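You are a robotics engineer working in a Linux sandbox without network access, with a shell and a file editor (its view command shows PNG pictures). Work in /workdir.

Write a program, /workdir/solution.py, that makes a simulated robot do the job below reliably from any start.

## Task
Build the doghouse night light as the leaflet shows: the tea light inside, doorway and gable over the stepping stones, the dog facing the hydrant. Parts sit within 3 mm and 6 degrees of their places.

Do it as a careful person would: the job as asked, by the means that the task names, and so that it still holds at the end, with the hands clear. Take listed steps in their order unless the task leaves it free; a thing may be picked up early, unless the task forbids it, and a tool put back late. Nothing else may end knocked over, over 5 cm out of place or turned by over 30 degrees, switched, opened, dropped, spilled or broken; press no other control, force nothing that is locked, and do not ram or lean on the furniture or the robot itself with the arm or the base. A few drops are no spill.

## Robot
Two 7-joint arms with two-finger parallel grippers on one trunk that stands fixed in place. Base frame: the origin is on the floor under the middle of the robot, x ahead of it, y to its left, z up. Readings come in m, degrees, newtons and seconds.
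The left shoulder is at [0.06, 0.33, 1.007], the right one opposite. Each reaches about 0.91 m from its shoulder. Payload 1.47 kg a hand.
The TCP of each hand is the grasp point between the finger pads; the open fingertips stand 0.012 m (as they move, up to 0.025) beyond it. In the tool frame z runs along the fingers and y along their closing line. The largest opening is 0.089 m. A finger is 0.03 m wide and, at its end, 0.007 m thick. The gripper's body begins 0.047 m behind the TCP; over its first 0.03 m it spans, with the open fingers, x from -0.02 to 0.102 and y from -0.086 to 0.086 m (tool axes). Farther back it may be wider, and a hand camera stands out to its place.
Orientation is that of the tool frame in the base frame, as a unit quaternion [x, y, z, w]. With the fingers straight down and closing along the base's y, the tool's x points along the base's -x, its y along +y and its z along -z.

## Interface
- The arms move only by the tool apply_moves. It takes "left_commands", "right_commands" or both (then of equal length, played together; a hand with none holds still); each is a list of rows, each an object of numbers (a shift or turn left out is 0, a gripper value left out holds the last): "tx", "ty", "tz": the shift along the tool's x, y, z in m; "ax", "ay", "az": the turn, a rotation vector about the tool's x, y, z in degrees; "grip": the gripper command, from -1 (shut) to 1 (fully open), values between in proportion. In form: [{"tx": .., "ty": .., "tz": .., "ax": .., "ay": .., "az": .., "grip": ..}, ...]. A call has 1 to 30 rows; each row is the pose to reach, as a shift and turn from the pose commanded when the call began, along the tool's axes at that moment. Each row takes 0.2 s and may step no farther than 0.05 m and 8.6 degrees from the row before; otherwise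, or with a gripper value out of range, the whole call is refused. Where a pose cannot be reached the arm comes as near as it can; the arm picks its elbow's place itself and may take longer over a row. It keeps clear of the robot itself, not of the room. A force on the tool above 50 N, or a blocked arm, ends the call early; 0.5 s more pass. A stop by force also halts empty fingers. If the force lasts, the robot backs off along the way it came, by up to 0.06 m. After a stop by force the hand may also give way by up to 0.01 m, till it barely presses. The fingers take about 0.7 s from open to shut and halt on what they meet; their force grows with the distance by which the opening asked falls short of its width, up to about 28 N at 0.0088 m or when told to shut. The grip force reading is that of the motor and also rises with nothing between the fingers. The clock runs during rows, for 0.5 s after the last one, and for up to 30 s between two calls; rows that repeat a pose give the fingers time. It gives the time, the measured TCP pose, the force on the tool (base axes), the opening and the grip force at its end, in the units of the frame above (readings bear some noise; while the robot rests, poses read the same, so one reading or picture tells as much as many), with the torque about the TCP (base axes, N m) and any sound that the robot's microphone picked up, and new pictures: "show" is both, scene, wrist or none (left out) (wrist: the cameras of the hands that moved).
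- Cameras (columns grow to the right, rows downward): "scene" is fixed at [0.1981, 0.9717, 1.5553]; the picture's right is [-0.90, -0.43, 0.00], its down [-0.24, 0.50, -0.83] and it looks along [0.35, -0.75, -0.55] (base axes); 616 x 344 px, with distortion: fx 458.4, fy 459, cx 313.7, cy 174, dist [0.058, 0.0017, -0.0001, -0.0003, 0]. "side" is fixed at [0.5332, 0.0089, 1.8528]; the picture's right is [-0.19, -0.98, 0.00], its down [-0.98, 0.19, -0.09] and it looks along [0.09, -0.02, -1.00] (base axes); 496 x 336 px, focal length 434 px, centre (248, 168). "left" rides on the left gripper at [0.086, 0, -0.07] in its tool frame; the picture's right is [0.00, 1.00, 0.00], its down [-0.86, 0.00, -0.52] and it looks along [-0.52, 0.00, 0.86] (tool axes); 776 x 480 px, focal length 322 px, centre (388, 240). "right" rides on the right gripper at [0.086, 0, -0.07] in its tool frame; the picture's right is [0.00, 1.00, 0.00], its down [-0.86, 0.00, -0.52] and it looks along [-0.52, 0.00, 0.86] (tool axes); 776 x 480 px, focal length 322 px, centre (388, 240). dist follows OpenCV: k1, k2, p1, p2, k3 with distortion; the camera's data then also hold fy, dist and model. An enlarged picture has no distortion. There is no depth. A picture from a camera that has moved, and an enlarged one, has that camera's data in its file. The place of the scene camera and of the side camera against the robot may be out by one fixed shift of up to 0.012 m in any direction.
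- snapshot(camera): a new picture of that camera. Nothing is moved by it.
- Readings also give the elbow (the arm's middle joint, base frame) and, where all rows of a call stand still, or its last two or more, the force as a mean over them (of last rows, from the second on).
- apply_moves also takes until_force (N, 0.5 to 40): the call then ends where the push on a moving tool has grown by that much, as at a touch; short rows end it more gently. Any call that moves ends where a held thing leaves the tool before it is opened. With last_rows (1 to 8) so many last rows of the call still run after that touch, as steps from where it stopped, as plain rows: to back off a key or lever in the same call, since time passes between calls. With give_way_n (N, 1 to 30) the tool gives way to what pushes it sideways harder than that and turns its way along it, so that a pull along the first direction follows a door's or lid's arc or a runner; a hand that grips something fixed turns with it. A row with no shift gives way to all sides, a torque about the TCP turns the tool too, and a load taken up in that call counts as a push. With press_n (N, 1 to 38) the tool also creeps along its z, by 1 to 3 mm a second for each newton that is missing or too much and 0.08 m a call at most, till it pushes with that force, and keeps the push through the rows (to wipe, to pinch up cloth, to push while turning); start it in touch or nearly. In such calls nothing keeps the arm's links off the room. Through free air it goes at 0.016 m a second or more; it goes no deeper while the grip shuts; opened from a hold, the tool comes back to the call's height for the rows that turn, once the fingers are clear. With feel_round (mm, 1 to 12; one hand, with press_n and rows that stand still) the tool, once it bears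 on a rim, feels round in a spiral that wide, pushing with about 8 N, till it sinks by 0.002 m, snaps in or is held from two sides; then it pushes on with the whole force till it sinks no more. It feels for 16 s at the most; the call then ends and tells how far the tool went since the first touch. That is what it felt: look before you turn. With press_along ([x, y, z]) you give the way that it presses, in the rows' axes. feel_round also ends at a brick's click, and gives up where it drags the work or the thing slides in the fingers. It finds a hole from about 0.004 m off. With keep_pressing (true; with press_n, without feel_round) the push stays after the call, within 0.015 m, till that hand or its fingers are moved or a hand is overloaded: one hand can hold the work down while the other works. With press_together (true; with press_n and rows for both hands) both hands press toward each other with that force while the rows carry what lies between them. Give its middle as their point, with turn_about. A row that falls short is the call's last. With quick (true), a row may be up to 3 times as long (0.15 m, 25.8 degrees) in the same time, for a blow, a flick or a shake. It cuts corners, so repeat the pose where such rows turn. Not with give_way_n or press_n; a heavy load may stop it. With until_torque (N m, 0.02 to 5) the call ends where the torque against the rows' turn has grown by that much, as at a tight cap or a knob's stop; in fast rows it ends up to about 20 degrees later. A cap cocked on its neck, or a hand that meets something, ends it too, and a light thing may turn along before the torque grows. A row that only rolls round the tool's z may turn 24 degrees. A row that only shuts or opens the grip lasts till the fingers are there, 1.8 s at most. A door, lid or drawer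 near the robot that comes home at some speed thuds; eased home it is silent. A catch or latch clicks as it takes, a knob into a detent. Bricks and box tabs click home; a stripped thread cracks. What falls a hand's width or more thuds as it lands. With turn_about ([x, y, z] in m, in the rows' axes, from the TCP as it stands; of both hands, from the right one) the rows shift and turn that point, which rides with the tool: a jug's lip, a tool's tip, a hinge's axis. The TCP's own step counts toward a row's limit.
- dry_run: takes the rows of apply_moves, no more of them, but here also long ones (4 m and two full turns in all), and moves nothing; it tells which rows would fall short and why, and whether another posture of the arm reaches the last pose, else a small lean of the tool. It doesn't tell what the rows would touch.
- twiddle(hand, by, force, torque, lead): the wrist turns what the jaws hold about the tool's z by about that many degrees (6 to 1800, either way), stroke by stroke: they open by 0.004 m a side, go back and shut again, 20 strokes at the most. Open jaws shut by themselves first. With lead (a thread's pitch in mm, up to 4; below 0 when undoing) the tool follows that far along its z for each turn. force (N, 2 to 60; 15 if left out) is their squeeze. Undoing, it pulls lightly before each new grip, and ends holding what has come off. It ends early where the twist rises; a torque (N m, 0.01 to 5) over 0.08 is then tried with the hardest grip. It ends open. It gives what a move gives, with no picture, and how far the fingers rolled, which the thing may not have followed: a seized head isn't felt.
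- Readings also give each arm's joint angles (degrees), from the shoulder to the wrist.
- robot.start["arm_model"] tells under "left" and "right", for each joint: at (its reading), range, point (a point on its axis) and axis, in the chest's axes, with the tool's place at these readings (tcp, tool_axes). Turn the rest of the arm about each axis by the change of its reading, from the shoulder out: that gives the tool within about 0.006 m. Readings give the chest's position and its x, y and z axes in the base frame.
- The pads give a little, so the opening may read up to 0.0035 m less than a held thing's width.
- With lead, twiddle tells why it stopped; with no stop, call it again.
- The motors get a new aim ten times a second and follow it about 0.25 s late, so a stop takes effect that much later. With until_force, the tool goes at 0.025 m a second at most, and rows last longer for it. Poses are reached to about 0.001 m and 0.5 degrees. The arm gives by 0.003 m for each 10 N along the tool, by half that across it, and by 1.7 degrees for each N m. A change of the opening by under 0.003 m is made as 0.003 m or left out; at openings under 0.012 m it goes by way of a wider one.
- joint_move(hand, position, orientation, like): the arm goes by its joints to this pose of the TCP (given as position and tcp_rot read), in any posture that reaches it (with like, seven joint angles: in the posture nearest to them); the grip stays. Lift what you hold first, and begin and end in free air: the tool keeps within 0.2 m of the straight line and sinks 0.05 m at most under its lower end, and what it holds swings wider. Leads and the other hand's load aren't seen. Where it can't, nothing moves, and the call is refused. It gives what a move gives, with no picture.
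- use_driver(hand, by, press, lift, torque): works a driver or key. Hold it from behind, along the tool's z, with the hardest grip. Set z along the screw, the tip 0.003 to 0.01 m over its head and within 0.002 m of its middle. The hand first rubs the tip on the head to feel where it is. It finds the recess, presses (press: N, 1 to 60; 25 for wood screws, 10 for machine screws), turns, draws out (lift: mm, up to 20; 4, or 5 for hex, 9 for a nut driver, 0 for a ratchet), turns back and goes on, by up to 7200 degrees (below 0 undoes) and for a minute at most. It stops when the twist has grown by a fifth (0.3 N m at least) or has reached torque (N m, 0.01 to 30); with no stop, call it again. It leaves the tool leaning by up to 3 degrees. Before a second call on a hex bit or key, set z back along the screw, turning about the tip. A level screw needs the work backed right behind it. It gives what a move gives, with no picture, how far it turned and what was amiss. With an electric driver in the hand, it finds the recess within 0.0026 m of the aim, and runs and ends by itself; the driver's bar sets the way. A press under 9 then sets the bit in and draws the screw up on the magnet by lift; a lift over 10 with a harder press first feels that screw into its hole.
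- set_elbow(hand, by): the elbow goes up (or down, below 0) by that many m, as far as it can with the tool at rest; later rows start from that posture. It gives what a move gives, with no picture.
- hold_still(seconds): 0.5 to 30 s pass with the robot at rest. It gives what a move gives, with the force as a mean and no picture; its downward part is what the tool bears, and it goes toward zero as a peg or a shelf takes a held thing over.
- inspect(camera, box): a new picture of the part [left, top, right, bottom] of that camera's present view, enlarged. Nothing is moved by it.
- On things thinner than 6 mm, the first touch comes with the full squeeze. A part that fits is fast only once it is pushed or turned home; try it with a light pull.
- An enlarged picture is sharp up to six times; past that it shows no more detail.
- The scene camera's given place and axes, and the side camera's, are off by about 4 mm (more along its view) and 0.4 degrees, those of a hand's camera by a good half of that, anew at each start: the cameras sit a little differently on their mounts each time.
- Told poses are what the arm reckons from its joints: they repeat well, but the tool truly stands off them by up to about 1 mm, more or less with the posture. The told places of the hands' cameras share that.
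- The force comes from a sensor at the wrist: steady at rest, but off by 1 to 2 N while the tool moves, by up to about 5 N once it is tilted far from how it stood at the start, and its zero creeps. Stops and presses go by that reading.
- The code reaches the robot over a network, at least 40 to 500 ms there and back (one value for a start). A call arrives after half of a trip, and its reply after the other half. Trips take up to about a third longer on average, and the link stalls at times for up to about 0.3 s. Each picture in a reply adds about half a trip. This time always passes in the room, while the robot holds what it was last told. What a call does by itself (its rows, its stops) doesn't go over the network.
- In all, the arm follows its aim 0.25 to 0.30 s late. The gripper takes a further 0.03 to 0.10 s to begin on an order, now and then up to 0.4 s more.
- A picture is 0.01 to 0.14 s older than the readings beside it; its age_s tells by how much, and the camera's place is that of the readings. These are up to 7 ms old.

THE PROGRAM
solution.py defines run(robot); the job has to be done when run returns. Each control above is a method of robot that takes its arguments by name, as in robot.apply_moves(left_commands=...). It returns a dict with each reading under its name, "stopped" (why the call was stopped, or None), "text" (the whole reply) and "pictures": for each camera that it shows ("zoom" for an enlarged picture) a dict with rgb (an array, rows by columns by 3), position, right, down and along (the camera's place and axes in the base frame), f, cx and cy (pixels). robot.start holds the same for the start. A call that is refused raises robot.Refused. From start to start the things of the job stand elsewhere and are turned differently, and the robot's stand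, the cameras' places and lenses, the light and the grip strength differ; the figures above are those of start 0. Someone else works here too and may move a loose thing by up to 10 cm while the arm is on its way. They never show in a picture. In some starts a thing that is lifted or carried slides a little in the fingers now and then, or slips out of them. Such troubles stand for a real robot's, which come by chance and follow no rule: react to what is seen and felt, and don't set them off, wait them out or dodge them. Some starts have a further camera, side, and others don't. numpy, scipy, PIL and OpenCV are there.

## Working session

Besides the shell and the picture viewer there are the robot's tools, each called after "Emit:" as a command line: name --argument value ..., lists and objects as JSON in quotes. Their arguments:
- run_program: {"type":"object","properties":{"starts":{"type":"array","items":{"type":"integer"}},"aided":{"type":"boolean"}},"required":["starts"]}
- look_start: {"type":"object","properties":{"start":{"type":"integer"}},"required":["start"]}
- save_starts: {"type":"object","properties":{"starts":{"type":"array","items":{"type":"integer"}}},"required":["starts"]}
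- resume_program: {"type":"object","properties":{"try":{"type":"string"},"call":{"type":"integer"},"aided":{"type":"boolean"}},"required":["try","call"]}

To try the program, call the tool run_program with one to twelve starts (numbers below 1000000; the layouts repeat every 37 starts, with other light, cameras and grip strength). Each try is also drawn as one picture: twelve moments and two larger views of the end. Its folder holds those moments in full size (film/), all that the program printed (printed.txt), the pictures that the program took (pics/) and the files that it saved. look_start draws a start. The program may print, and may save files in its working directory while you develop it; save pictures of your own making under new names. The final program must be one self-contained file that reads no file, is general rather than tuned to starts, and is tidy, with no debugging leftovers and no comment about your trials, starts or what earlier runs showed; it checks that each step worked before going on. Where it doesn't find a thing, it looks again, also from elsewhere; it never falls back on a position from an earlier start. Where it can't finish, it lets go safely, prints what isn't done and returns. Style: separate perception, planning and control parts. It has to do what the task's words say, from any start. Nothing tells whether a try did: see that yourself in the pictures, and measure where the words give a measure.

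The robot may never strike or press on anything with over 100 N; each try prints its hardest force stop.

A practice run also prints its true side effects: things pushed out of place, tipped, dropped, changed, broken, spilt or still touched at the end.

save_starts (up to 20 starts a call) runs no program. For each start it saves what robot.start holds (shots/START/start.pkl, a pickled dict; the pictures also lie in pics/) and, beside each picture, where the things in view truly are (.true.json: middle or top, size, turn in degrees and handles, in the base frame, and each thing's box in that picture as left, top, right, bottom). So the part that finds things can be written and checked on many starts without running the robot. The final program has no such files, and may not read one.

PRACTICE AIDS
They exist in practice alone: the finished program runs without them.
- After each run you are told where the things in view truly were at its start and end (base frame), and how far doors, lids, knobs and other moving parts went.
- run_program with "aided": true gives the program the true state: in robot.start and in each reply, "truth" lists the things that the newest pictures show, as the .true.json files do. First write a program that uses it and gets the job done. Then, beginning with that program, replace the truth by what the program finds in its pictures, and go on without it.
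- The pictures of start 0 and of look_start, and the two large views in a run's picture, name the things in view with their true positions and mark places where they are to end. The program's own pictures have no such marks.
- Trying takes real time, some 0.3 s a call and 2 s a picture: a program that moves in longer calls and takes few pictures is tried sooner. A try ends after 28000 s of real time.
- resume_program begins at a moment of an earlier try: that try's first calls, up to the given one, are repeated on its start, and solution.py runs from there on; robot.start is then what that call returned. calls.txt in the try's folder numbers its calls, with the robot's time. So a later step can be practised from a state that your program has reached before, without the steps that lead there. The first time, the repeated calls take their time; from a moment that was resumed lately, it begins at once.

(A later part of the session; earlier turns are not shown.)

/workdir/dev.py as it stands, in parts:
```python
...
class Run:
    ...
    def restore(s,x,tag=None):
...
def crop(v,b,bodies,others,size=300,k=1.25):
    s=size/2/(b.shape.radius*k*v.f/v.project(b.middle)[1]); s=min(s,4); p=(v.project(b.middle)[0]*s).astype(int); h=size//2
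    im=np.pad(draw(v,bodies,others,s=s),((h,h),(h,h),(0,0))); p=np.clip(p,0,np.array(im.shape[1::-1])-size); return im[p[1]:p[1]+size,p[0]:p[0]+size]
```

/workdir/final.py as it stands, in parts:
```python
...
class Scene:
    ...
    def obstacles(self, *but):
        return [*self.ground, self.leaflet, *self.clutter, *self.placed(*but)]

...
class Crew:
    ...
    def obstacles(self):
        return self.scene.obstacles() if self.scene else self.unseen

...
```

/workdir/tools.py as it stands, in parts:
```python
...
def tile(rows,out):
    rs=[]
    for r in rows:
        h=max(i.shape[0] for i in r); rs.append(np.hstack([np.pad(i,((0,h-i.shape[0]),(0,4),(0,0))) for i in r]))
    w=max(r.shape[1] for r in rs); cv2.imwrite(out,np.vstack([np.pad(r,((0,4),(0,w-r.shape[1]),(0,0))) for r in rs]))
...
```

```bash
cd /workdir && cat src/f_robot.py src/g_motion.py; sed -n 1,165p src/b_shape.py | grep -nE "^(def|class)|^    def |\"\"\"" 
```

```text
# ======================================================================
# The robot's own shape and kinematics
# ======================================================================

MAX_OPENING = 88.5 * MM
CAMERA_IN_TOOL = pose((0.086, 0, -0.07)) @ turn(Y, -31.18) @ turn(Z, 90)


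def fingertip(opening):
    """How far the fingertips stand beyond the TCP: they swing on links 55 mm long."""
    return np.sqrt((55 * MM) ** 2 - (opening / 2 - 8 * MM) ** 2) - 29.5 * MM


def finger_pieces(opening_mm, swell=0.0):
    w, tip = opening_mm / 2, fingertip(opening_mm * MM) / MM
    pivot = tip - 45.5
    knee = [np.interp(w, (2, 11, 22, 44.4), v) for v in ((56, 64, 73, 87), (-39, -43, -49, -67))]
    face = [(s * (x + swell), z + swell) for s in (1, -1) for x, z in ((13, tip), (15, tip - 2), (15, tip - 43))]
    link = [(w + 19, pivot + 2), (w + 36, pivot - 11), knee, (50, -85), (w + 10, pivot - 8)]
    finger = [slab(face, (w - swell / 3, w + 7.5 + swell)),
              box(9 + swell, (w + 7, w + 14 + swell), (tip - 43, tip - 7 + swell)),
              np.vstack([box(15 + swell, (w + 1.5, w + 19 + swell), (pivot - 6, pivot + 7 + swell)),
                         box(14, (12, 27), (-76, -75))]),
              np.array([(x, y, z) for y, z in link for x in (-8 - swell, 8 + swell)])]
    return [(piece * (1, s, 1), "mat") for s in (1, -1) for piece in finger]


@functools.lru_cache(maxsize=None)
def _hand_shape(opening_mm, as_screen):
    if as_screen:
        return Shape(finger_pieces(opening_mm, swell=1.5), spacing=20.0)
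    casing = [np.vstack([box(24, 50, (-48, -46)), box(38, 50, (-150, -120))]),
              box((-60, -30), 18, (-119, -77)), box(40, (-54, 40), (-182, -150)),
              lathe((45, -290), (42, -182), corners=8),
              carry(turn(Y, -31.18), box(14, 14, (-27, 1))) + (86, 0, -70),
              np.vstack([box((36, 38), 6, (-126, -112)), box((84, 90), 6, (-92, -84))])]
    return Shape(finger_pieces(opening_mm) + [(piece, "mat") for piece in casing], spacing=5.0)


def hand_shape(opening, as_screen=False):
    """The gripper at an opening; as a screen, only its fingers, a little too large."""
    return _hand_shape(int(round(np.clip(opening, 0, MAX_OPENING) / MM)), as_screen)


class Chain:
    """Kinematics of one arm, for many postures at a time."""

    def __init__(self, model, chest):
        self.rest = np.radians(model["at"])
        self.limits = np.radians(model["range"])
        self.points = carry(chest, np.array(model["point"]))
        self.axes = unit(np.array(model["axis"]) @ chest[:3, :3].T)
        axes = Rotation.from_matrix(np.array(model["tool_axes"]).T).as_matrix()
        self.tool = chest @ pose(model["tcp"], axes)
        self.shoulder = self.points[0]

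    def forward(self, q):
        """Tool poses, and a point on each joint's axis and that axis."""
        n = len(q)
        R, t = np.tile(np.eye(3), (n, 1, 1)), np.zeros((n, 3))
        points, axes = np.empty((n, 7, 3)), np.empty((n, 7, 3))
        for j in range(7):
            points[:, j], axes[:, j] = R @ self.points[j] + t, R @ self.axes[j]
            K = np.cross(np.eye(3), self.axes[j])
            a = (q[:, j] - self.rest[j])[:, None, None]
            R = R @ (np.eye(3) + np.sin(a) * K + (1 - np.cos(a)) * (K @ K))
            t = points[:, j] - R @ self.points[j]
        T = np.tile(np.eye(4), (n, 1, 1))
        T[:, :3, :3], T[:, :3, 3] = R @ self.tool[:3, :3], R @ self.tool[:3, 3] + t
        return T, points, axes

    def solve(self, targets, near=None):
        """Postures for an array of tool poses, elbow up or near a given one, and which are met."""
        targets = np.asarray(targets)
        q = self._guess(targets) if near is None else np.tile(near, (len(targets), 1))
        met = np.zeros(len(q), bool)
        busy = np.flatnonzero(np.linalg.norm(targets[:, :3, 3] - 0.247 * targets[:, :3, 2]
                                             - self.shoulder, axis=1) < 0.725)
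        for _ in range(30):
            if not len(busy):
                break
            step, error = self._descend(q[busy], targets[busy], relax=near is None)
            q[busy] += step
            q[:, :6] = np.clip(q[:, :6], self.limits[:6, 0] + 0.1, self.limits[:6, 1] - 0.1)
            q[:, 3] = np.maximum(q[:, 3], np.radians(30))
            met[busy] = error < 0.7 * MM
            busy = busy[(error > 0.05 * MM) | (np.abs(step).max(1) > 0.01)]
        if near is None:
            q[:, 6] = (q[:, 6] + np.pi) % (2 * np.pi) - np.pi
        return q, met & (np.abs(q[:, 6]) < self.limits[6, 1] - (0.2 if near is None else 0.03))

    def spheres(self, q):
        """Centres (for each posture) and radii of spheres that cover the arm and the hand."""
        T, points, axes = self.forward(q)
        elbow, wrist, flange = points[:, 3], points[:, 4], points[:, 6]
        forearm = axes[:, 4] * np.sum((elbow - wrist) * axes[:, 4], 1, keepdims=True)
        cover = [(points[:, 0] + k * (elbow - points[:, 0]), 0.075) for k in (0, 0.33, 0.67, 1)]
        cover += [(wrist + k * forearm, 0.06) for k in (0.8, 0.6, 0.4, 0.2)]
        cover += [(wrist, 0.075), (flange - 0.09 * T[:, :3, 2], 0.06), (flange - 0.03 * T[:, :3, 2], 0.06)]
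        cover += [(T[:, :3, 3] + T[:, :3, :3] @ p, r) for p, r in (
            ((0, 0, -0.11), 0.065), ((0, 0.04, -0.055), 0.05), ((0, -0.04, -0.055), 0.05),
            ((0, 0.03, 0), 0.035), ((0, -0.03, 0), 0.035), ((0.088, 0, -0.082), 0.028))]
        return np.stack([c for c, _ in cover], 1), np.array([r for _, r in cover])

    def _guess(self, targets):
        reach = targets[:, :3, 3] - 0.2 * targets[:, :3, 2] - self.shoulder
        q = np.tile(np.radians([0.0, 15, 0, 105, 0, 60, 0]), (len(targets), 1))
        q[:, 0] = np.arctan2(reach[:, 1], reach[:, 0]) * np.sign(self.axes[0, 2])
        T, _, axes = self.forward(q)
        swing = np.cross(T[:, :3, 2], targets[:, :3, 2])
        swing = unit(swing) * np.arccos(np.clip(np.sum(T[:, :3, 2] * targets[:, :3, 2], 1), -1, 1))[:, None]
        wanted = Rotation.from_rotvec(-swing).apply(targets[:, :3, 0].copy())
        q[:, 6] = np.arctan2(np.sum(np.cross(T[:, :3, 0], wanted) * axes[:, 6], 1),
                             np.sum(T[:, :3, 0] * wanted, 1))
        return q

    def _descend(self, q, targets, relax):
        T, points, axes = self.forward(q)
        spin = rotvec(targets[:, :3, :3] @ T[:, :3, :3].transpose(0, 2, 1))
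        error = np.hstack([targets[:, :3, 3] - T[:, :3, 3], 0.3 * spin])
        J = np.concatenate([np.cross(axes, T[:, None, :3, 3] - points), 0.3 * axes], 2)
        drift = np.zeros_like(q)
        if relax:
            drift[:, 2] = -0.5 * q[:, 2]
        rest = error - np.einsum("nj,njk->nk", drift, J)
        gram = J.transpose(0, 2, 1) @ J + 1e-4 * np.eye(6)
        step = drift + (J @ np.linalg.solve(gram, rest[..., None]))[..., 0]
        step *= np.minimum(1, 0.4 / np.maximum(np.abs(step).max(1, keepdims=True), 1e-9))
        return step, np.linalg.norm(error, axis=1)


# ======================================================================
# Planning: clearance, paths and viewpoints
# ======================================================================

LINK_SPHERES = 9
SAFE_HEIGHT = PLATE_HEIGHT + 50 * MM


def pokes(a, b, margin):
    """Whether an edge or a corner of body a comes within margin of body b."""
    points = carry(inverse(b.T) @ a.T, a.shape.probes)
    points = points[np.all((points > b.shape.low - margin) & (points < b.shape.high + margin), 1)]
    return len(points) > 0 and b.shape.distance(points).min() < margin


def collides(body, obstacles, margin):
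    """Whether a body comes within margin of any of the obstacles."""
    if not obstacles:
        return False
    reach = body.distance(np.array([o.middle for o in obstacles])) - margin
    near = [o for o, r in zip(obstacles, reach) if r < o.shape.radius]
    return any(pokes(body, o, margin) or pokes(o, body, margin) for o in near)


def arms_clear(arm, q, other, other_q, margin=0.025):
    """For each posture of an arm, whether it clears all these postures of the other arm."""
    centres, radii = arm.chain.spheres(q)
    theirs, their_radii = other.chain.spheres(other_q)
    apart = np.linalg.norm(centres[:, :, None, None] - theirs, axis=-1) - their_radii - radii[:, None, None]
    return apart.min((1, 2, 3)) > margin


def off_stand(arm, q):
    """For each posture, whether the hand clears the arm's own column and the robot's stand."""
    hand = arm.chain.spheres(q)[0][:, LINK_SPHERES - 1:]
    off_column = np.linalg.norm(hand[..., :2] - arm.chain.shoulder[:2], axis=-1).min(1) > 0.17
    return off_column & ((hand[..., 0] > 0.27) | (hand[..., 2] > 0.88)).all(1)


def links_clear(arm, q, obstacles):
    """For each posture, whether the arm's links clear the room."""
    centres, radii = arm.chain.spheres(q)
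    centres, radii = centres[:, 3:LINK_SPHERES], radii[3:LINK_SPHERES]
    room = np.min([o.distance(centres.reshape(-1, 3)) for o in obstacles], 0)
    return (room.reshape(len(q), -1) > radii + 0.005).all(1) & off_stand(arm, q)


def hand_clear(arm, T, obstacles, margin, floor=0.0):
    """Whether the hand and its load, with the tool at T, keep off the obstacles and above a height."""
    bodies = [Body(hand_shape(arm.opening), T)] + ([Body(arm.load.shape, T @ arm.grasp)] if arm.load else [])
    return not any(body.bottom < floor or collides(body, obstacles, margin) for body in bodies)


def joint_line(arm, q0, q1):
    """Postures between two, so close that the hand sweeps about a centimetre from one to the next."""
    coarse = arm.chain.spheres(np.linspace(q0, q1, 9))[0]
    sweep = np.linalg.norm(np.diff(coarse, axis=0), axis=2).max(1).sum()
    return np.linspace(q0, q1, int(sweep / 0.012) + 2)


def raised_postures(arm, T, q):
    """Postures that hold the tool above T, drawn back where the arm's reach asks for it."""
    back = unit((arm.chain.shoulder - T[:3, 3]) * (1, 1, 0))
    found = []
    for height in (0.03, 0.06, 0.11, 0.19):
        options, met = arm.chain.solve([moved(T, height * (Z + k * back)) for k in (0, 0.3, 0.7)], near=q)
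        found += list(options[met][:1])
    return found


def travel_cost(q0, q1):
    """Roughly the seconds that a move between postures takes."""
    return np.linalg.norm((np.asarray(q1) - q0) * (2.2, 2.2, 1.0, 1.8, 1.3, 1.3, 1.4), axis=-1)


def plan_path(arm, goal, goal_q, obstacles, other):
    """Postures from the present one to goal_q, or None. Away from its ends the hand keeps high and wide."""
    ups, downs = raised_postures(arm, arm.T, arm.q), raised_postures(arm, goal, goal_q)
    routes = [[arm.q, *up, *via, *down, goal_q] for via in ([], [arm.home_q])
              for up in [[]] + [[q] for q in ups] for down in [[]] + [[q] for q in downs]]
    routes.sort(key=lambda route: sum(travel_cost(a, b) + 0.2 for a, b in zip(route, route[1:])))
    ends = arm.chain.spheres(np.array([arm.q, goal_q]))[0][:, LINK_SPHERES:, :2]
    apart = min(0.025, 0.9 * max(m for m in np.arange(-0.1, 0.03, 0.005)
                                 if m < -0.09 or arms_clear(arm, arm.q[None], other, other.q[None], m)[0]))
    legs = {}

    def is_clear(q):
        if not (arms_clear(arm, q, other, other.q[None], apart) & links_clear(arm, q, obstacles)).all():
            return False
        hand = arm.chain.spheres(q)[0][:, None, LINK_SPHERES:, :2]
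        aside = np.linalg.norm(hand - ends, axis=3).max(2).min(1)
        margins = np.minimum(0.3 * aside - MM, 0.02)
        floors = SAFE_HEIGHT + np.minimum(aside - 0.11, 0)
        return all(hand_clear(arm, T, obstacles, margin, floor)
                   for T, margin, floor in zip(arm.chain.forward(q)[0], margins, floors))

    def leg(a, b):
        if (id(a), id(b)) not in legs:
            q = joint_line(arm, a, b)[1:]
            legs[id(a), id(b)] = q if is_clear(q) else None
        return legs[id(a), id(b)]

    for route in routes:
        if all(leg(a, b) is not None for a, b in zip(route, route[1:])):
            return np.vstack([leg(a, b) for a, b in zip(route, route[1:])])
    return None


def strain(q):
    """How awkward postures are: near a straight wrist, a straight or folded elbow, or a joint's end."""
    q = np.degrees(q)
    over = [25 - q[:, 5], np.abs(q[:, 4]) - 55, np.abs(q[:, 6]) - 125, 48 - q[:, 3], q[:, 3] - 155]
    return np.maximum(over, 0).sum(0) / 10


@dataclass
class Outlook:
    """A wish for a picture: of these points, from about this far and steep, from another side than before."""
    points: np.ndarray
    distance: float
    elevations: tuple
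    earlier_eyes: list = field(default_factory=list)

    def merits(self, eyes, occluders):
        """For each place of a camera: how many of the points it sees, and from how new a side."""
        target = self.points.mean(0)
        rays = unit(target - eyes)
        hidden = [np.any([body.hides(eye, self.points) for body in occluders], 0).mean() for eye in eyes]
        merit = (1 - np.array(hidden)) ** 1.5 + 0.01
        for eye in self.earlier_eyes:
            merit *= 1.01 - np.exp(-np.sum(np.cross(rays, unit(target - eye)) ** 2, 1) / 0.35)
        return merit

    def framing(self, cameras):
        """For each pose of a camera: the worth of its distance, and the share of points beside the fingers."""
        local = (self.points - cameras[:, None, :3, 3]) @ cameras[:, :3, :3]
        across, down = np.moveaxis(local[..., :2] / np.maximum(local[..., 2:], 1e-3), -1, 0)
        framed = ((np.abs(across) < 1.1) & (down > -0.7) & (down < 0.16)).mean(1)
        scale = np.linalg.norm(local.mean(1), axis=1) / self.distance
        return np.interp(scale, (0.6, 0.8, 1.0, 1.25, 1.55, 2.2), (0, 0.9, 1.0, 0.88, 0.7, 0)) * framed ** 2

    def viewpoints(self, arms, occluders):
        """Arms, tool poses and postures from which the picture can be taken, best first."""
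        target = self.points.mean(0)
        rays = np.array([direction(a, e) for e in self.elevations for a in range(0, 360, 20)])
        merit = self.merits(target - self.distance * rays, occluders)
        top = merit.max()
        right = unit(np.cross(rays, Z))
        upright = np.array([pose(target, np.column_stack([r, np.cross(a, r), a])) for r, a in zip(right, rays)])
        aims = np.array([shift(z=-scale * self.distance) @ turn(Z, roll) @ turn(X, -lift)
                         for scale in (0.8, 1.0, 1.25, 1.55) for roll in range(0, 360, 45) for lift in (4, 16, 27)])
        cameras = (upright[:, None] @ aims).reshape(-1, 4, 4)
        worth = np.repeat(merit, len(aims)) * self.framing(cameras) / top
        keep = np.argsort(-worth)[:3500]
        tools, options = cameras[keep] @ inverse(CAMERA_IN_TOOL), []
        for arm in arms:
            q, met = arm.chain.solve(tools)
            score = worth[keep] - 0.04 * (travel_cost(arm.q, q) + strain(q))
            options += [(score[i], arm, tools[i], q[i]) for i in np.flatnonzero(met & (q[:, 5] > 0.1))]
            eye = arm.camera[None, :3, 3]
            if angle_between(target - eye[0], -Z) > 82 - max(self.elevations):
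                stay = self.merits(eye, occluders) * self.framing(arm.camera[None]) / top
                options.append((stay[0] + 0.03, arm, arm.T, arm.q))
        return [option[1:] for option in sorted(options, key=lambda option: -option[0]) if option[0] > -0.1]
7:def box(x, y, z):
8:    """Corners of a box; each side is a (low, high) pair, or a half width."""
13:def slab(outline, half):
14:    """An outline in x and z, drawn out along y."""
19:def oval(x, y, rx, ry=None, corners=24):
24:def oblong(x, y, hx, hy):
28:def lathe(*profile, corners=20):
29:    """A body of revolution about z, from (radius, height) pairs."""
33:def peg(hx, hy, length, top=0.0, chamfer=1.5):
38:def on_top(outline, z):
39:    """A closed line on a level face."""
43:def on_side(outline, y):
44:    """A closed line on a face that looks along y."""
48:def cut_line(a, b, spacing):
49:    """Evenly spread points on a line, and the length that each stands for."""
55:class Shape:
56:    """Holds the faces of its pieces, and sample points on its edges and its skin.
60:    """
62:    def __init__(self, pieces, marks=(), spacing=1.5):
78:    def piece_distances(self, points):
79:        """How far each point is outside each piece (a lower bound; negative inside)."""
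83:    def distance(self, points):
86:    def hides(self, eye, points):
87:        """Which points cannot be seen from the eye."""
95:    def _sample_edges(self, pieces, hulls, marks, spacing):
124:    def _sample_skin(self, hulls, spacing):
142:class Body:
143:    """A shape at a pose in the robot's base frame."""
148:    def middle(self):
152:    def bottom(self):
155:    def distance(self, points):
158:    def hides(self, eye, points):
```

```bash
cd /workdir && grep -n "def draw" -A22 tools.py | head -50; grep -n "def tile" -A8 tools.py; grep -vE "sweep|park" runs/014_start0/log.txt | cut -c1-200 | sed 's/the force on the tool changed.*//; s/cams.*//' | grep -A40 -m1 "TAKE bone"; grep -E "^\[7(4[4-9]|5[0-9]) " runs/014_start25/log.txt | cut -c1-220
```

```text
34:def draw(v,bodies,others=(),s=1,crop=None,flip=False,gamma=0.8):
35-    im=cv2.resize((255*(v.rgb[:,:,::-1]/255.)**gamma).astype(np.uint8),None,fx=s,fy=s,interpolation=cv2.INTER_CUBIC); allp=[]
36-    for b in bodies:
37-        e=outline(v,b,[o for o in [*bodies,*others] if o is not b],most=3000)
38-        if not len(e.point): continue
39-        p=(v.project(carry(b.T,e.point))[0]+.5)*s-.5; allp.append(p)
40-        for q,r in zip(p,e.is_rim): cv2.circle(im,(int(round(q[0]*16)),int(round(q[1]*16))),12,(0,255,0) if r else (255,255,0),-1,cv2.LINE_AA,4)
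41-    if crop is not None and allp:
42-        p=allp[0]; a=np.maximum(p.min(0)-crop,0).astype(int); b=(p.max(0)+crop).astype(int); im=im[a[1]:b[1],a[0]:b[0]]
43-    return im[::-1,::-1].copy() if flip else im
44-def face_offsets(vs,body,others=(),reach=2.0,show=0.6):
45-    s=body.shape; n=len(s.planes); d=np.zeros(n)
46-    def pid(P,N): return np.argmin(np.abs(P@s.planes[:,:3].T+s.planes[:,3])*1000+5*(1-N@s.planes[:,:3].T),1)
47-    rows=[]
48-    for v in vs:
49-        e=outline(v,body,others,most=3000)
50-        if len(e.point)<5: continue
51-        k=np.argmin(np.linalg.norm(e.point[:,None]-s.edge_point[None],axis=2)+(1-np.abs(e.along@s.edge_along.T)),1)
52-        px,dep,nr=edge_pixels(v,body.T,e); pm=v.f/np.median(dep); off,cl=nearest_edges(v,px,nr,max(1.5,reach*MM*pm))
53-        i1,i2=pid(s.edge_point[k],s.edge_n1[k]),pid(s.edge_point[k],s.edge_n2[k])
54-        for j in range(len(k)):
55-            if s.edge_is_mark[k[j]] or cl[j]<.3: continue
56-            A=np.linalg.pinv(np.array([s.edge_n1[k[j]],s.edge_n2[k[j]]])); r=np.zeros(n)
19:def tile(rows,out):
20-    rs=[]
21-    for r in rows:
22-        h=max(i.shape[0] for i in r); rs.append(np.hstack([np.pad(i,((0,h-i.shape[0]),(0,4),(0,0))) for i in r]))
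23-    w=max(r.shape[1] for r in rs); cv2.imwrite(out,np.vstack([np.pad(r,((0,4),(0,w-r.shape[1]),(0,0))) for r in rs]))
24-def ray(pic,u,v): return unit(pic['along']+pic['right']*(u-pic['cx'])/pic['f']+pic['down']*(v-pic['cy'])/pic['f'])
25-def hit(pic,u,v,z): r=ray(pic,u,v); return pic['position']+r*(z-pic['position'][2])/r[2]
26-for _f in ('b_shape','c_kit','d_fit'): exec(open(f'/workdir/src/{_f}.py').read())
27-def told(p):
[324 841s] TAKE bone sign left at [-85, 340, 1] w12 lean 0/0 cost 2.8 -> seat [-2, 3, 119]
[325 844s]    cmd left 1 {} open 25.9 gf 0.1 F [0.9 0.  0. ] None
[327 847s]   review [('bone sign', '(-0.32 0.34 -0.69 | -0.07 0.86 -0.21) 0.68')] cam (0.61 1.30 1.29 | 0.01 -0.07 -0.02)
[330 854s]    cmd left 1 {} open 11.9 gf 28.2 F [-0.1  0.4  0.8] None
[336 871s]   held True d (-1.14 -0.04 -0.78 | 0.11 0.75 -0.36) credit 0.61 
[338 877s]    cmd left 13 {'until_force': 5.0} False F [0.  0.6 1.1] stopped in row 12 (left hand): 
[339 880s]    cmd left 7 {'until_force': 11.0} False F [-0.3  1.1  0.7] stopped in row 7 (left hand): 
[343 889s]   held True d (-3.27 -0.09 1.97 | 0.09 5.34 -0.06) credit 0.49 
[346 894s]   held True d (-1.73 -0.16 4.33 | 0.06 10.16 0.16) credit 0.64 
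[346 894s] TROUBLE no room for the fingers with this hold
[346 894s] RECOVER
[347 898s]    cmd left 30 {'until_force': 3} False F [-0.4  0.1  1. ] stopped in row 8 (left hand): 
[348 900s]    cmd left 1 {} open 22.4 gf 0.1 F [-0.3  0.1  0.7] None
[352 906s] study bone sign 2 LOST
[358 922s] search 4s [('bone sign', False)]
[384 1002s]   review [('tree', '(-1.09 0.73 1.23 | 0.34 -0.32 -0.57) 0.86'), ('dog', '(1.42 -0.05 -0.24 | -0.51 -1.03 0.05) 0.66'), ('hydrant', '(-0.84 -0.10 0.74 | 0.04 -0.13 -0.36) 0.67')] cam (-0.4
[384 1002s] search 6s [('bone sign', False)]
[384 1002s] TROUBLE none is in sight
[384 1002s] RECOVER
[391 1031s] search 1s [('bone sign', ([-1, 114, 5], 176, np.float64(0.78)))]
[396 1049s] study bone sign 2 [-1, 116, 9] tilt 175 moved 4.5 3deg credit 0.86
[396 1049s] TAKE bone sign left at [-1, 116, 9] w12 lean 40/45 cost 13.9 -> mat [-61, -218, 8]
[397 1053s]    cmd left 1 {} open 26.5 gf 0.1 F [-0.3 -0.1  0.4] None
[401 1066s]   review [('bone sign', '(-0.57 -0.16 0.28 | -0.41 4.21 -0.07) 0.90')] cam (0.18 -1.60 -1.37 | 0.01 0.03 0.08)
[404 1073s]    cmd left 1 {} open 11.9 gf 27.9 F [ 0.  -0.2  0.5] None
[410 1089s]   held True d (-0.20 -0.72 -0.44 | 0.16 -3.66 0.11) credit 0.92 
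[413 1092s]   held True d (0.46 0.06 0.90 | 0.01 -0.01 0.11) credit 0.92 
[415 1097s]    cmd left 7 {'until_force': 5.0} False F [-0.8  1.4  4.8] None
[416 1099s]    cmd left 1 {} open 25.9 gf 0.2 F [0.3 0.2 0.5] None
[422 1119s] study bone sign 2 [-59, -220, 7] tilt 90 moved 1.2 0deg credit 0.79
[422 1119s] TAKE bone sign right at [-59, -220, 7] w12 lean 45/45 cost 7.3 -> seat [-2, 3, 119]
[423 1122s]    cmd right 1 {} open 25.7 gf 0.1 F [ 0.3 -0.3  1.2] None
[425 1126s]   review [('bone sign', '(0.56 -0.35 0.67 | 0.57 -1.99 0.22) 0.86')] cam (0.40 -0.70 -0.82 | -0.15 -0.03 0.03)
[428 1132s]    cmd right 1 {} open 11.9 gf 27.8 F [ 0.7 -0.5  0.9] None
[434 1148s]   held True d (0.42 -0.20 1.42 | -0.13 1.87 0.65) credit 0.73 
[437 1151s]   held True d (0.26 0.15 0.32 | -0.16 0.52 0.48) credit 0.73 
[439 1158s]    cmd right 13 {'until_force': 5.0} False F [-0.4 -0.9  5.5] None
[440 1160s]    cmd right 1 {} open 25.9 gf 0.0 F [ 0.7 -1.   1.1] None
[443 1162s]   seated True arm said (0.17 -0.11 0.11 | -0.24 -0.13 0.11) seen (-0.22 0.07 0.19 | -0.08 0.07 -0.98) credit 0.87
[443 1162s] TAKE tree right at [186, -364, 10] w34 lean 16/15 cost 5.4 -> seat [-2, -79, 0]
[444 1166s]    cmd right 1 {} open 48.1 gf 0.1 F [ 0.9 -1.   0.8] None
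[744 1744s] study dog 2 [-75, -63, 13] tilt 1 moved 3.3 1deg credit 0.69
[744 1744s] TAKE hydrant right at [160, -201, -7] w20 lean 30/30 cost 9.9 -> seat [-75, -120, 0]
[745 1748s]    cmd right 1 {} open 33.6 gf 0.1 F [-0.2 -0.4 -1.4] None
[747 1757s]    park left
[749 1762s]   review [('hydrant', '(0.82 -0.03 0.04 | -0.08 1.65 0.08) 0.36')] cam (0.77 -2.24 -1.06 | 0.12 -0.02 0.01)
[752 1768s]    cmd right 1 {} open 0.0 gf 22.7 F [ 0.2 -0.2 -1.4] None
[753 1769s]    cmd right 1 {} open 33.9 gf 0.0 F [ 0.5  0.  -1.4] None
[754 1771s] TROUBLE the jaws did not close on it
[754 1771s] RECOVER
[759 1782s] study hydrant 2 LOST
```

```bash
cd /workdir && cat src/e_find.py
```

```text
# ======================================================================
# Perception: finding things by their colours
# ======================================================================

# log(red / green), log(blue / green), mean log brightness, and how widely the brightness varies
PALETTE = {
    "table": (0.23, -0.38, 4.85, 0.5), "wood": (0.27, -0.43, 4.6, 0.6), "mat": (0.02, -0.01, 4.15, 0.3),
    "grass": (-0.34, -0.60, 4.5, 0.5), "leaf": (-0.55, -0.40, 3.7, 0.5), "bark": (0.45, -0.42, 3.6, 0.5),
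    "white": (0.08, -0.15, 4.95, 0.4), "cream": (0.10, -0.24, 5.0, 0.4), "blue": (-0.38, 0.27, 4.5, 0.5),
    "fur": (0.56, -0.66, 4.3, 0.5), "red": (1.0, -0.18, 4.3, 0.5), "yellow": (0.24, -1.25, 4.3, 0.6),
    "flame": (0.38, -0.85, 4.5, 0.6),
}
COLOUR_NAMES = list(PALETTE)
COLOURS = np.array(list(PALETTE.values()), np.float32)
UNKNOWN = len(PALETTE)
UNLIKE = 14.0


def hues(rgb):
    logs = np.log(cv2.GaussianBlur(rgb.astype(np.float32), (0, 0), 0.7) + 6)
    return logs @ np.array([(1, 0, 1 / 3), (-1, -1, 1 / 3), (0, 1, 1 / 3)], np.float32)


def smooth(image, radius):
    return cv2.blur(image, (2 * round(radius) + 1,) * 2)


def unlikeness(hue, colour):
    """The squared distance, in standard deviations, between hues and rows of the palette."""
    width = 0.045 + 0.1 * np.hypot(colour[..., 0], colour[..., 1])
    off = (hue - colour[..., :3]) ** 2
    return (off[..., 0] + off[..., 1]) / width ** 2 + off[..., 2] / colour[..., 3] ** 2


def visible_skin(view, body, others, most=300):
    """Pixels, palette rows and weights of points on a body's skin that show in a view."""
    s = body.shape
    index = np.arange(0, len(s.skin_point), 1 + len(s.skin_point) // most)
    points = carry(body.T, s.skin_point[index] + 0.2 * MM * s.skin_normal[index])
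    facing = np.sum(unit(view.eye - points) * (s.skin_normal[index] @ body.T[:3, :3].T), 1)
    shown = np.flatnonzero(facing > 0.1)
    shown = shown[view.sees(points[shown], [body, *others])]
    colours = [COLOUR_NAMES.index(name) for name in s.skin_colour[index[shown]]]
    return view.project(points[shown])[0], np.array(colours, int), facing[shown] / len(index)


def colour_cast(views, bodies):
    """How a camera's hues differ from the palette, judged on known bodies."""
    differences = []
    for view in views:
        for body in bodies:
            pixels, colours, _ = visible_skin(view, body, [b for b in bodies if b is not body])
            if len(pixels):
                differences.append(sample(hues(view.rgb), pixels[None])[0] - COLOURS[colours, :3])
    return np.median(np.vstack(differences), 0) if differences else np.zeros(3, np.float32)


def silhouettes(view, body):
    """Yields the outline in the picture, and the colour, of each piece of a body."""
    for corners, colour in zip(body.shape.piece_corners, body.shape.colours):
        local = carry(inverse(view.T) @ body.T, corners)
        front, back = local[local[:, 2] > 0.02], local[local[:, 2] <= 0.02]
        if len(front):
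            cut = [a + (b - a) * (a[2] - 0.02) / (a[2] - b[2]) for a in front for b in back]
            local = np.vstack([front, *cut])
            pixels = view.centre + view.f * local[:, :2] / local[:, 2:]
            yield cv2.convexHull(pixels.round().astype(np.int32)), colour


class Evidence:
    """For one view: how much each pixel speaks for a colour (up to 1) or for the known scene (down to -1).

    ground: flat bodies, lowest first. standing: bodies that may hide things. blank: bodies on
    which the picture tells nothing.
    """

    def __init__(self, view, ground, standing, blank):
        self.view, self.hue = view, hues(view.rgb) - view.cast
        floor = self._paint(ground)
        front = self._paint(sorted(standing, key=lambda body: -np.linalg.norm(body.middle - view.eye)))
        self.covered = front != UNKNOWN
        self.blank = (floor == UNKNOWN) | (self._paint([*blank, *view.screens]) != UNKNOWN)
        brightness = (40 * self.hue[..., 2]).astype(np.uint8)
        spot = np.abs(brightness - cv2.medianBlur(brightness, 61).astype(np.float32)) / 40
        self.strangeness = unlikeness(self.hue, COLOURS[floor % UNKNOWN])
        self.strangeness += (floor == COLOUR_NAMES.index("table")) * (np.maximum(spot - 0.06, 0) / 0.05) ** 2
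        self.strangeness[self.covered] = np.minimum(
            self.strangeness[self.covered], unlikeness(self.hue[self.covered], COLOURS[front[self.covered]]))
        self.maps = {}

    def _paint(self, bodies):
        painting = np.full(self.hue.shape[:2], UNKNOWN, np.uint8)
        for body in bodies:
            for polygon, colour in silhouettes(self.view, body):
                cv2.fillConvexPoly(painting, polygon, COLOUR_NAMES.index(colour))
        return painting

    def of(self, colour):
        if colour not in self.maps:
            found = np.tanh(0.2 * (np.minimum(self.strangeness, UNLIKE)
                                   - np.minimum(unlikeness(self.hue, COLOURS[colour]), UNLIKE)) - 0.15)
            self.maps[colour] = np.where(self.blank | (self.covered & (found < 0.3)), 0, found).astype(np.float32)
        return self.maps[colour]

    def grain(self):
        """For each pixel, the cosine and sine of twice its gradient's angle, times how much of an edge it is."""
        dx, dy = (cv2.Sobel(self.view.tones, cv2.CV_32F, *order) / 8 for order in ((1, 0), (0, 1)))
        size = np.sqrt(np.sum(dx * dx + dy * dy, 2))
        strength = ~self.blank / (smooth(size, 3) + 0.25) / (size + 1e-3)
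        return np.dstack([np.sum(dx * dx - dy * dy, 2), np.sum(2 * dx * dy, 2)]) * strength[..., None]

    def pixels_per_metre(self, point):
        return self.view.f / max(self.view.project(point)[1], 0.1)


def poll(evidence, points, picture_of):
    """For each point, a cautious mean over the views of a picture made from the evidence and its scale."""
    votes, voters = np.zeros(len(points)), np.full(len(points), 0.7)
    for e in evidence:
        pixels = e.view.project(points)[0]
        shown = np.flatnonzero(e.view.frames(pixels))
        if len(shown):
            column, row = pixels[shown].astype(int).T
            votes[shown] += picture_of(e, e.pixels_per_metre(points[shown].mean(0)))[row, column]
            voters[shown] += 1 - 0.7 * (e.covered | e.blank)[row, column]
    return votes / voters


def likely_spots(evidence, shape, points):
    """Yields those of the points where the views show a patch of the shape's colour and size, best first."""
    names, counts = np.unique(shape.skin_colour, return_counts=True)
    colour = COLOUR_NAMES.index(names[counts.argmax()])

    def patches(e, scale):
        found = np.maximum(e.of(colour), 0)
        return smooth(found, 0.25 * shape.radius * scale) - smooth(found, 1.2 * shape.radius * scale)

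    votes = poll(evidence, points, patches)
    while votes.max() > 0.1:
        spot = points[votes.argmax()]
        votes[np.linalg.norm((points - spot)[:, :2], axis=1) < 0.9 * shape.radius] = 0
        yield spot


def find_clutter(evidence, tray, height=45.0, cell=5.0):
    """Prisms round whatever lies on the table that is unknown and larger than the kit's small parts."""
    x, y = np.meshgrid(np.arange(-190, 330, cell), np.arange(-660, 560, cell))
    cells = np.stack([x, y, np.full_like(x, TABLE_TOP + 15)], -1)
    strange = poll(evidence, carry(tray.T, cells.reshape(-1, 3) * MM),
                   lambda e, _: (e.strangeness > UNLIKE) & ~e.covered & ~e.blank).reshape(x.shape) > 0.3
    strange = cv2.morphologyEx(strange.astype(np.uint8), cv2.MORPH_OPEN, np.ones((9, 9)))
    patches = cv2.findContours(strange, cv2.RETR_EXTERNAL, cv2.CHAIN_APPROX_SIMPLE)[0]
    outlines = [cells[patch[:, 0, 1], patch[:, 0, 0], :2] for patch in patches if cv2.contourArea(patch) > 110]
    prisms = [np.array([(x, y, TABLE_TOP + z) for x, y in line for z in (0, height)]) for line in outlines]
    return [Body(Shape([(prism, "fur")], spacing=8.0), tray.T) for prism in prisms]


@functools.lru_cache(maxsize=None)
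class Template:
    """For many directions from which a shape may be seen, samples of the skin and the edges that show."""

    def __init__(self, shape, count=400, samples=90):
        rank = np.arange(count) + 0.5
        self.directions = np.array([direction(137.508 * k, np.degrees(np.arcsin(2 * k / count - 1))) for k in rank])
        self.colours, colour = np.unique([COLOUR_NAMES.index(c) for c in shape.skin_colour], return_inverse=True)
        skin, edges, areas = [], [], []
        rng = np.random.default_rng(0)
        for toward_eye in self.directions:
            eye = shape.middle + 0.4 * toward_eye
            facing = np.maximum(shape.skin_normal @ toward_eye, 0)
            drawn = rng.choice(len(facing), 2 * samples, p=facing / facing.sum())
            shown = drawn[~shape.hides(eye, shape.skin_point[drawn] + 0.2 * MM * shape.skin_normal[drawn])]
            skin.append(np.resize(shown, samples))
            areas.append(facing.sum() * len(shown))
            front1, front2 = shape.edge_n1 @ toward_eye > 0, shape.edge_n2 @ toward_eye > 0
            worth = np.where(front1 != front2, 1.0, 0.6 * (front1 & shape.edge_is_sharp)) * shape.edge_length
            worth *= np.linalg.norm(np.cross(shape.edge_along, toward_eye), axis=1)
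            drawn = rng.choice(len(worth), 3 * samples, p=worth / worth.sum())
            lifted = shape.edge_point[drawn] + 0.2 * MM * unit(shape.edge_n1[drawn] + shape.edge_n2[drawn])
            edges.append(np.resize(drawn[~shape.hides(eye, lifted)], samples))
        self.area, self.colour = np.array(areas) / np.mean(areas), colour[skin]
        ends = shape.edge_point[edges] + MM * shape.edge_along[edges]
        self.points = np.hstack([shape.skin_point[skin], shape.edge_point[edges], ends]).astype(np.float32)

    def scores(self, evidence, poses, blur):
        """For many poses, how well colours and edges agree with the views, blurred by so many metres."""
        scores = np.zeros(len(poses))
        for e in evidence:
            seen = (inverse(e.view.T) @ poses).astype(np.float32)
            side = (-np.einsum("kji,kj->ki", seen[:, :3, :3], seen[:, :3, 3]) @ self.directions.T).argmax(1)
            local = seen[:, :3, :3] @ self.points[side].transpose(0, 2, 1) + seen[:, :3, 3:]
            pixels = local[:, :2] / np.maximum(local[:, 2:], 0.01) * np.float32(e.view.f)
            skin, edge, end = np.split(pixels + e.view.centre.astype(np.float32)[:, None], 3, axis=2)
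            radius = blur * e.pixels_per_metre(poses[0, :3, 3])
            for k, colour in enumerate(self.colours):
                found = cv2.remap(smooth(e.of(colour), radius), skin[:, 0], skin[:, 1], cv2.INTER_NEAREST)
                scores += self.area[side] * np.mean(found * (self.colour[side] == k), 1)
            grain = cv2.remap(smooth(e.grain, 0.6 * radius), edge[:, 0], edge[:, 1], cv2.INTER_LINEAR)
            dx, dy = (end - edge).swapaxes(0, 1)
            agree = (grain[..., 0] * (dy * dy - dx * dx) - grain[..., 1] * 2 * dx * dy) / (dx * dx + dy * dy + 1e-6)
            scores += 1.5 * agree.mean(1)
        return scores


def climb(evidence, shape, poses, rng, rounds=7, brood=40):
    """Improves poses by random trials round each of the best; gives the last ones, best first."""
    template = Template(shape)
    poses = poses[np.argsort(-template.scores(evidence, poses, 0.05 * shape.radius))[:40]]
    for step in 0.75 ** np.arange(rounds):
        twists = rng.normal(size=(len(poses), brood, 6)) * slack(0.08 * shape.radius, 9) * step
        twists *= rng.random(twists.shape) < 0.6
        twists[:, 0] = 0
        turns = Rotation.from_rotvec(twists[..., 3:].reshape(-1, 3)).as_matrix()
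        trials = poses[:, None] @ posed(shape, turns, shape.middle + twists[..., :3].reshape(-1, 3)).reshape(
            len(poses), brood, 4, 4)
        scores = template.scores(evidence, trials.reshape(-1, 4, 4), 0.05 * shape.radius * step)
        scores = scores.reshape(len(poses), brood)
        order = np.argsort(-scores.max(1))[:max(8, int(0.75 * len(poses)))]
        poses = trials[order, scores.argmax(1)[order]]
    return poses


def posed(shape, turns, middles):
    """Poses of a shape, from their rotations and the places of its middle."""
    poses = np.tile(np.eye(4), (len(turns), 1, 1))
    poses[:, :3, :3], poses[:, :3, 3] = turns, middles - turns @ shape.middle
    return poses


def poses_about(shape, spot, levels, rng, count=5000):
    """Poses of a shape round a spot: most of them upright or on a side, on one of the levels; some anyhow."""
    sides = np.array([align(up, Z)[:3, :3] for up in (Z, Z, Z, X, -X, Y, -Y)])
    turns = Rotation.from_rotvec(np.outer(rng.uniform(-np.pi, np.pi, count), Z)).as_matrix()
    turns = turns @ sides[rng.integers(len(sides), size=count)]
    anyhow = count // 4
    turns[:anyhow] = Rotation.from_quat(rng.normal(size=(anyhow, 4))).as_matrix()
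    poses = posed(shape, turns, spot + 0.16 * shape.radius * rng.normal(size=(count, 3)))
    lowest = (turns[anyhow:, 2] @ shape.corners.T).min(1)
    poses[anyhow:, 2, 3] = rng.choice(levels, count - anyhow) - lowest
    return poses


def poses_in_jaws(tool, T, rng, count=3000):
    """Poses that a part at T may have slid to between the jaws of a tool."""
    size = rng.uniform(0.1, 1, (count, 1))
    twists = rng.normal(size=(count, 6)) * size * slack((10 * MM, 0.3 * MM, 10 * MM), (2, 20, 2))
    pads = tool @ shift(z=0.012)
    return np.array([nudge(pads, twist) for twist in twists]) @ inverse(pads) @ T


def levels_near(spot, ground):
    """The heights of the level faces of the ground round a spot."""
    heights = np.arange(0.03, -0.08, -0.5 * MM) + spot[2]
    columns = [np.column_stack([np.tile(spot[:2] + offset, (len(heights), 1)), heights])
               for offset in oval(0, 0, 0.012, corners=6)]
    return [heights[(np.min([body.distance(column) for body in ground], 0) < 0).argmax()] for column in columns]


def colour_support(evidence, body, others):
    """The mean evidence under the skin of a body, where it shows."""
    found = total = 0.0
    for e in evidence:
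        pixels, colours, weights = visible_skin(e.view, body, others)
        for colour in set(colours):
            found += weights[colours == colour] @ sample(e.of(colour), pixels[None, colours == colour])[0]
        total += weights.sum()
    return found / max(total, 1e-9)


def credit(evidence, body, others, enough=6):
    """How well the views bear out a body, from 0 to 1: by its colours, and by enough radii of its outline."""
    edges, length = edge_support([e.view for e in evidence], body, others, 0.7 * MM)
    colours = np.clip(1.5 * colour_support(evidence, body, others), -1, 1)
    return edges * (0.6 + 0.4 * colours) * min(1, length / (enough * body.shape.radius))


def clearance(body, others):
    """The least distance between a body and others; below zero where they overlap."""
    points = carry(body.T, body.shape.probes)
    return min(other.distance(points).min() for other in others)


def distinct(poses, kind):
    """Those poses that differ from the ones before them, by more than the kind's symmetry."""
    kept = []
    for T in poses:
        gaps = [gap(T @ S, other) for S in kind.symmetries for other in kept]
        if not any(distance < 3 * MM and angle < 18 for distance, angle in gaps):
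            kept.append(T)
    return kept


def best_fit(evidence, shape, starts, others, seats, reaches=(3, 2, 1.2)):
    """Fits a shape from each of several poses; gives the best credit and its body.

    A body that is in none of the seats has to rest on something, without sinking into it.
    """
    fits = []
    for T in starts:
        body = Body(shape, T)
        Fit([e.view for e in evidence], {body: slack(4 * MM, 12)}, others=others).run(reaches)
        unrest = 0 if any(seat.engages(body.T) for seat in seats) else max(abs(clearance(body, others)) - 2.5 * MM, 0)
        fits.append((credit(evidence, body, others) / (1 + (unrest / (6 * MM)) ** 2), body))
    return max(fits, key=lambda fit: fit[0])


def fit_at(evidence, kind, spot, others, seats, rng):
    """The best pose of a kind of part near a spot, and its credit."""
    shape = kind.shape
    evidence = [e for e in evidence if e.view.frames(e.view.project(spot)[0], -10)]
    evidence = sorted(evidence, key=lambda e: -e.pixels_per_metre(spot))[:6]
    others = [o for o in others if o.distance(spot[None])[0] < 0.15]
    poses = climb(evidence, shape, poses_about(shape, spot, levels_near(spot, others), rng), rng)
    seated = [seat.T for seat in seats if np.linalg.norm(carry(seat.T, shape.middle) - spot) < shape.radius]
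    body = best_fit(evidence, shape, distinct(poses, kind)[:4] + seated, others, seats, (2, 1.2, 0.8))[1]
    over = shift(*shape.middle) @ turn(X, 180) @ shift(*-shape.middle)
    starts = [body.T @ turn(Z, a) for a in kind.twirls or (0, 180)] + [body.T @ over, body.T @ turn(Z, 180) @ over]
    return best_fit(evidence, shape, starts, others, seats, (2, 1.2, 0.8, 0.6))


def fit_plate(view):
    """The base plate, from the largest green patches in a view; None if it does not show."""
    shape, rgb = plate_shape(), view.rgb.astype(np.float32) + 8
    green = (rgb[..., 1] > 1.12 * rgb[..., 0]) & (rgb[..., 1] > 1.4 * rgb[..., 2])
    green = cv2.morphologyEx(green.astype(np.uint8), cv2.MORPH_OPEN, np.ones((3, 3)))
    patches = cv2.findContours(green, cv2.RETR_EXTERNAL, cv2.CHAIN_APPROX_NONE)[0]
    fits = []
    for patch in sorted(patches, key=cv2.contourArea)[-2:]:
        rim = view.lands(patch[:, 0].astype(float), PLATE_HEIGHT - 5 * MM)[:, :2] / MM
        (x, y), (width, length), yaw = cv2.minAreaRect(rim.astype(np.float32))
        for quarter in (1, 3) if width > length else (0, 2):
            plate = Body(shape, at(x, y, PLATE_HEIGHT / MM, yaw + 90 * quarter) @ shift(*-shape.middle[:2]))
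            Fit([view], {plate: slack(0.01, (0.1, 0.1, 4))}).run((8, 6, 4, 3, 2, 1.5))
            fits.append((edge_support([view], plate, tolerance=1.2 * MM)[0], plate))
    support, plate = max(fits, key=lambda fit: fit[0], default=(0, None))
    return plate if support > 0.7 else None


def fit_leaflet(views, tray):
    """The leaflet on its stand behind the tray; None if it does not show."""
    shape, fits = leaflet_shape(), []
    for x, yaw in itertools.product((200, 235), range(-14, 15, 7)):
        leaflet = Body(shape, tray.T @ at(x, -20, TABLE_TOP + 1, yaw))
        Fit(views, {leaflet: slack((0.03, 0.03, MM), (0.1, 0.1, 5))}).run((25, 14, 8, 4, 2))
        fits.append((edge_support(views, leaflet, tolerance=2 * MM)[0], leaflet))
    support, leaflet = max(fits, key=lambda fit: fit[0])
    return leaflet if support > 0.6 else None
```

```bash
cd /workdir && cat > tmp/v1.py <<'EOF'
exec(open('/workdir/dev.py').read())
rows=[]
def row(run,call,tag,who):
    R=Run(run); sc,vs,a=R.restore(call,tag)
    p=sc.held if who=='held' else (a[0][0] if isinstance(a[0],list) else a[0])
    return [crop(v,p,[p],sc.obstacles(p),size=310,k=1.6) for v in vs[:2]]
rows.append(row('014_start3',339,'study',0)+row('014_start4',136,'locate_held','held'))
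rows.append(row('014_start25',90,'locate_held','held')+row('014_start25',574,'locate_held','held'))
rows.append(row('014_start25',81,'study',0)+row('014_start25',749,'review',0))
rows.append(row('014_start0',336,'locate_held','held')+row('014_start0',343,'locate_held','held'))
tile(rows,'/workdir/tmp/a.png')
EOF
python3 tmp/v1.py
```

```text
(no output)
```

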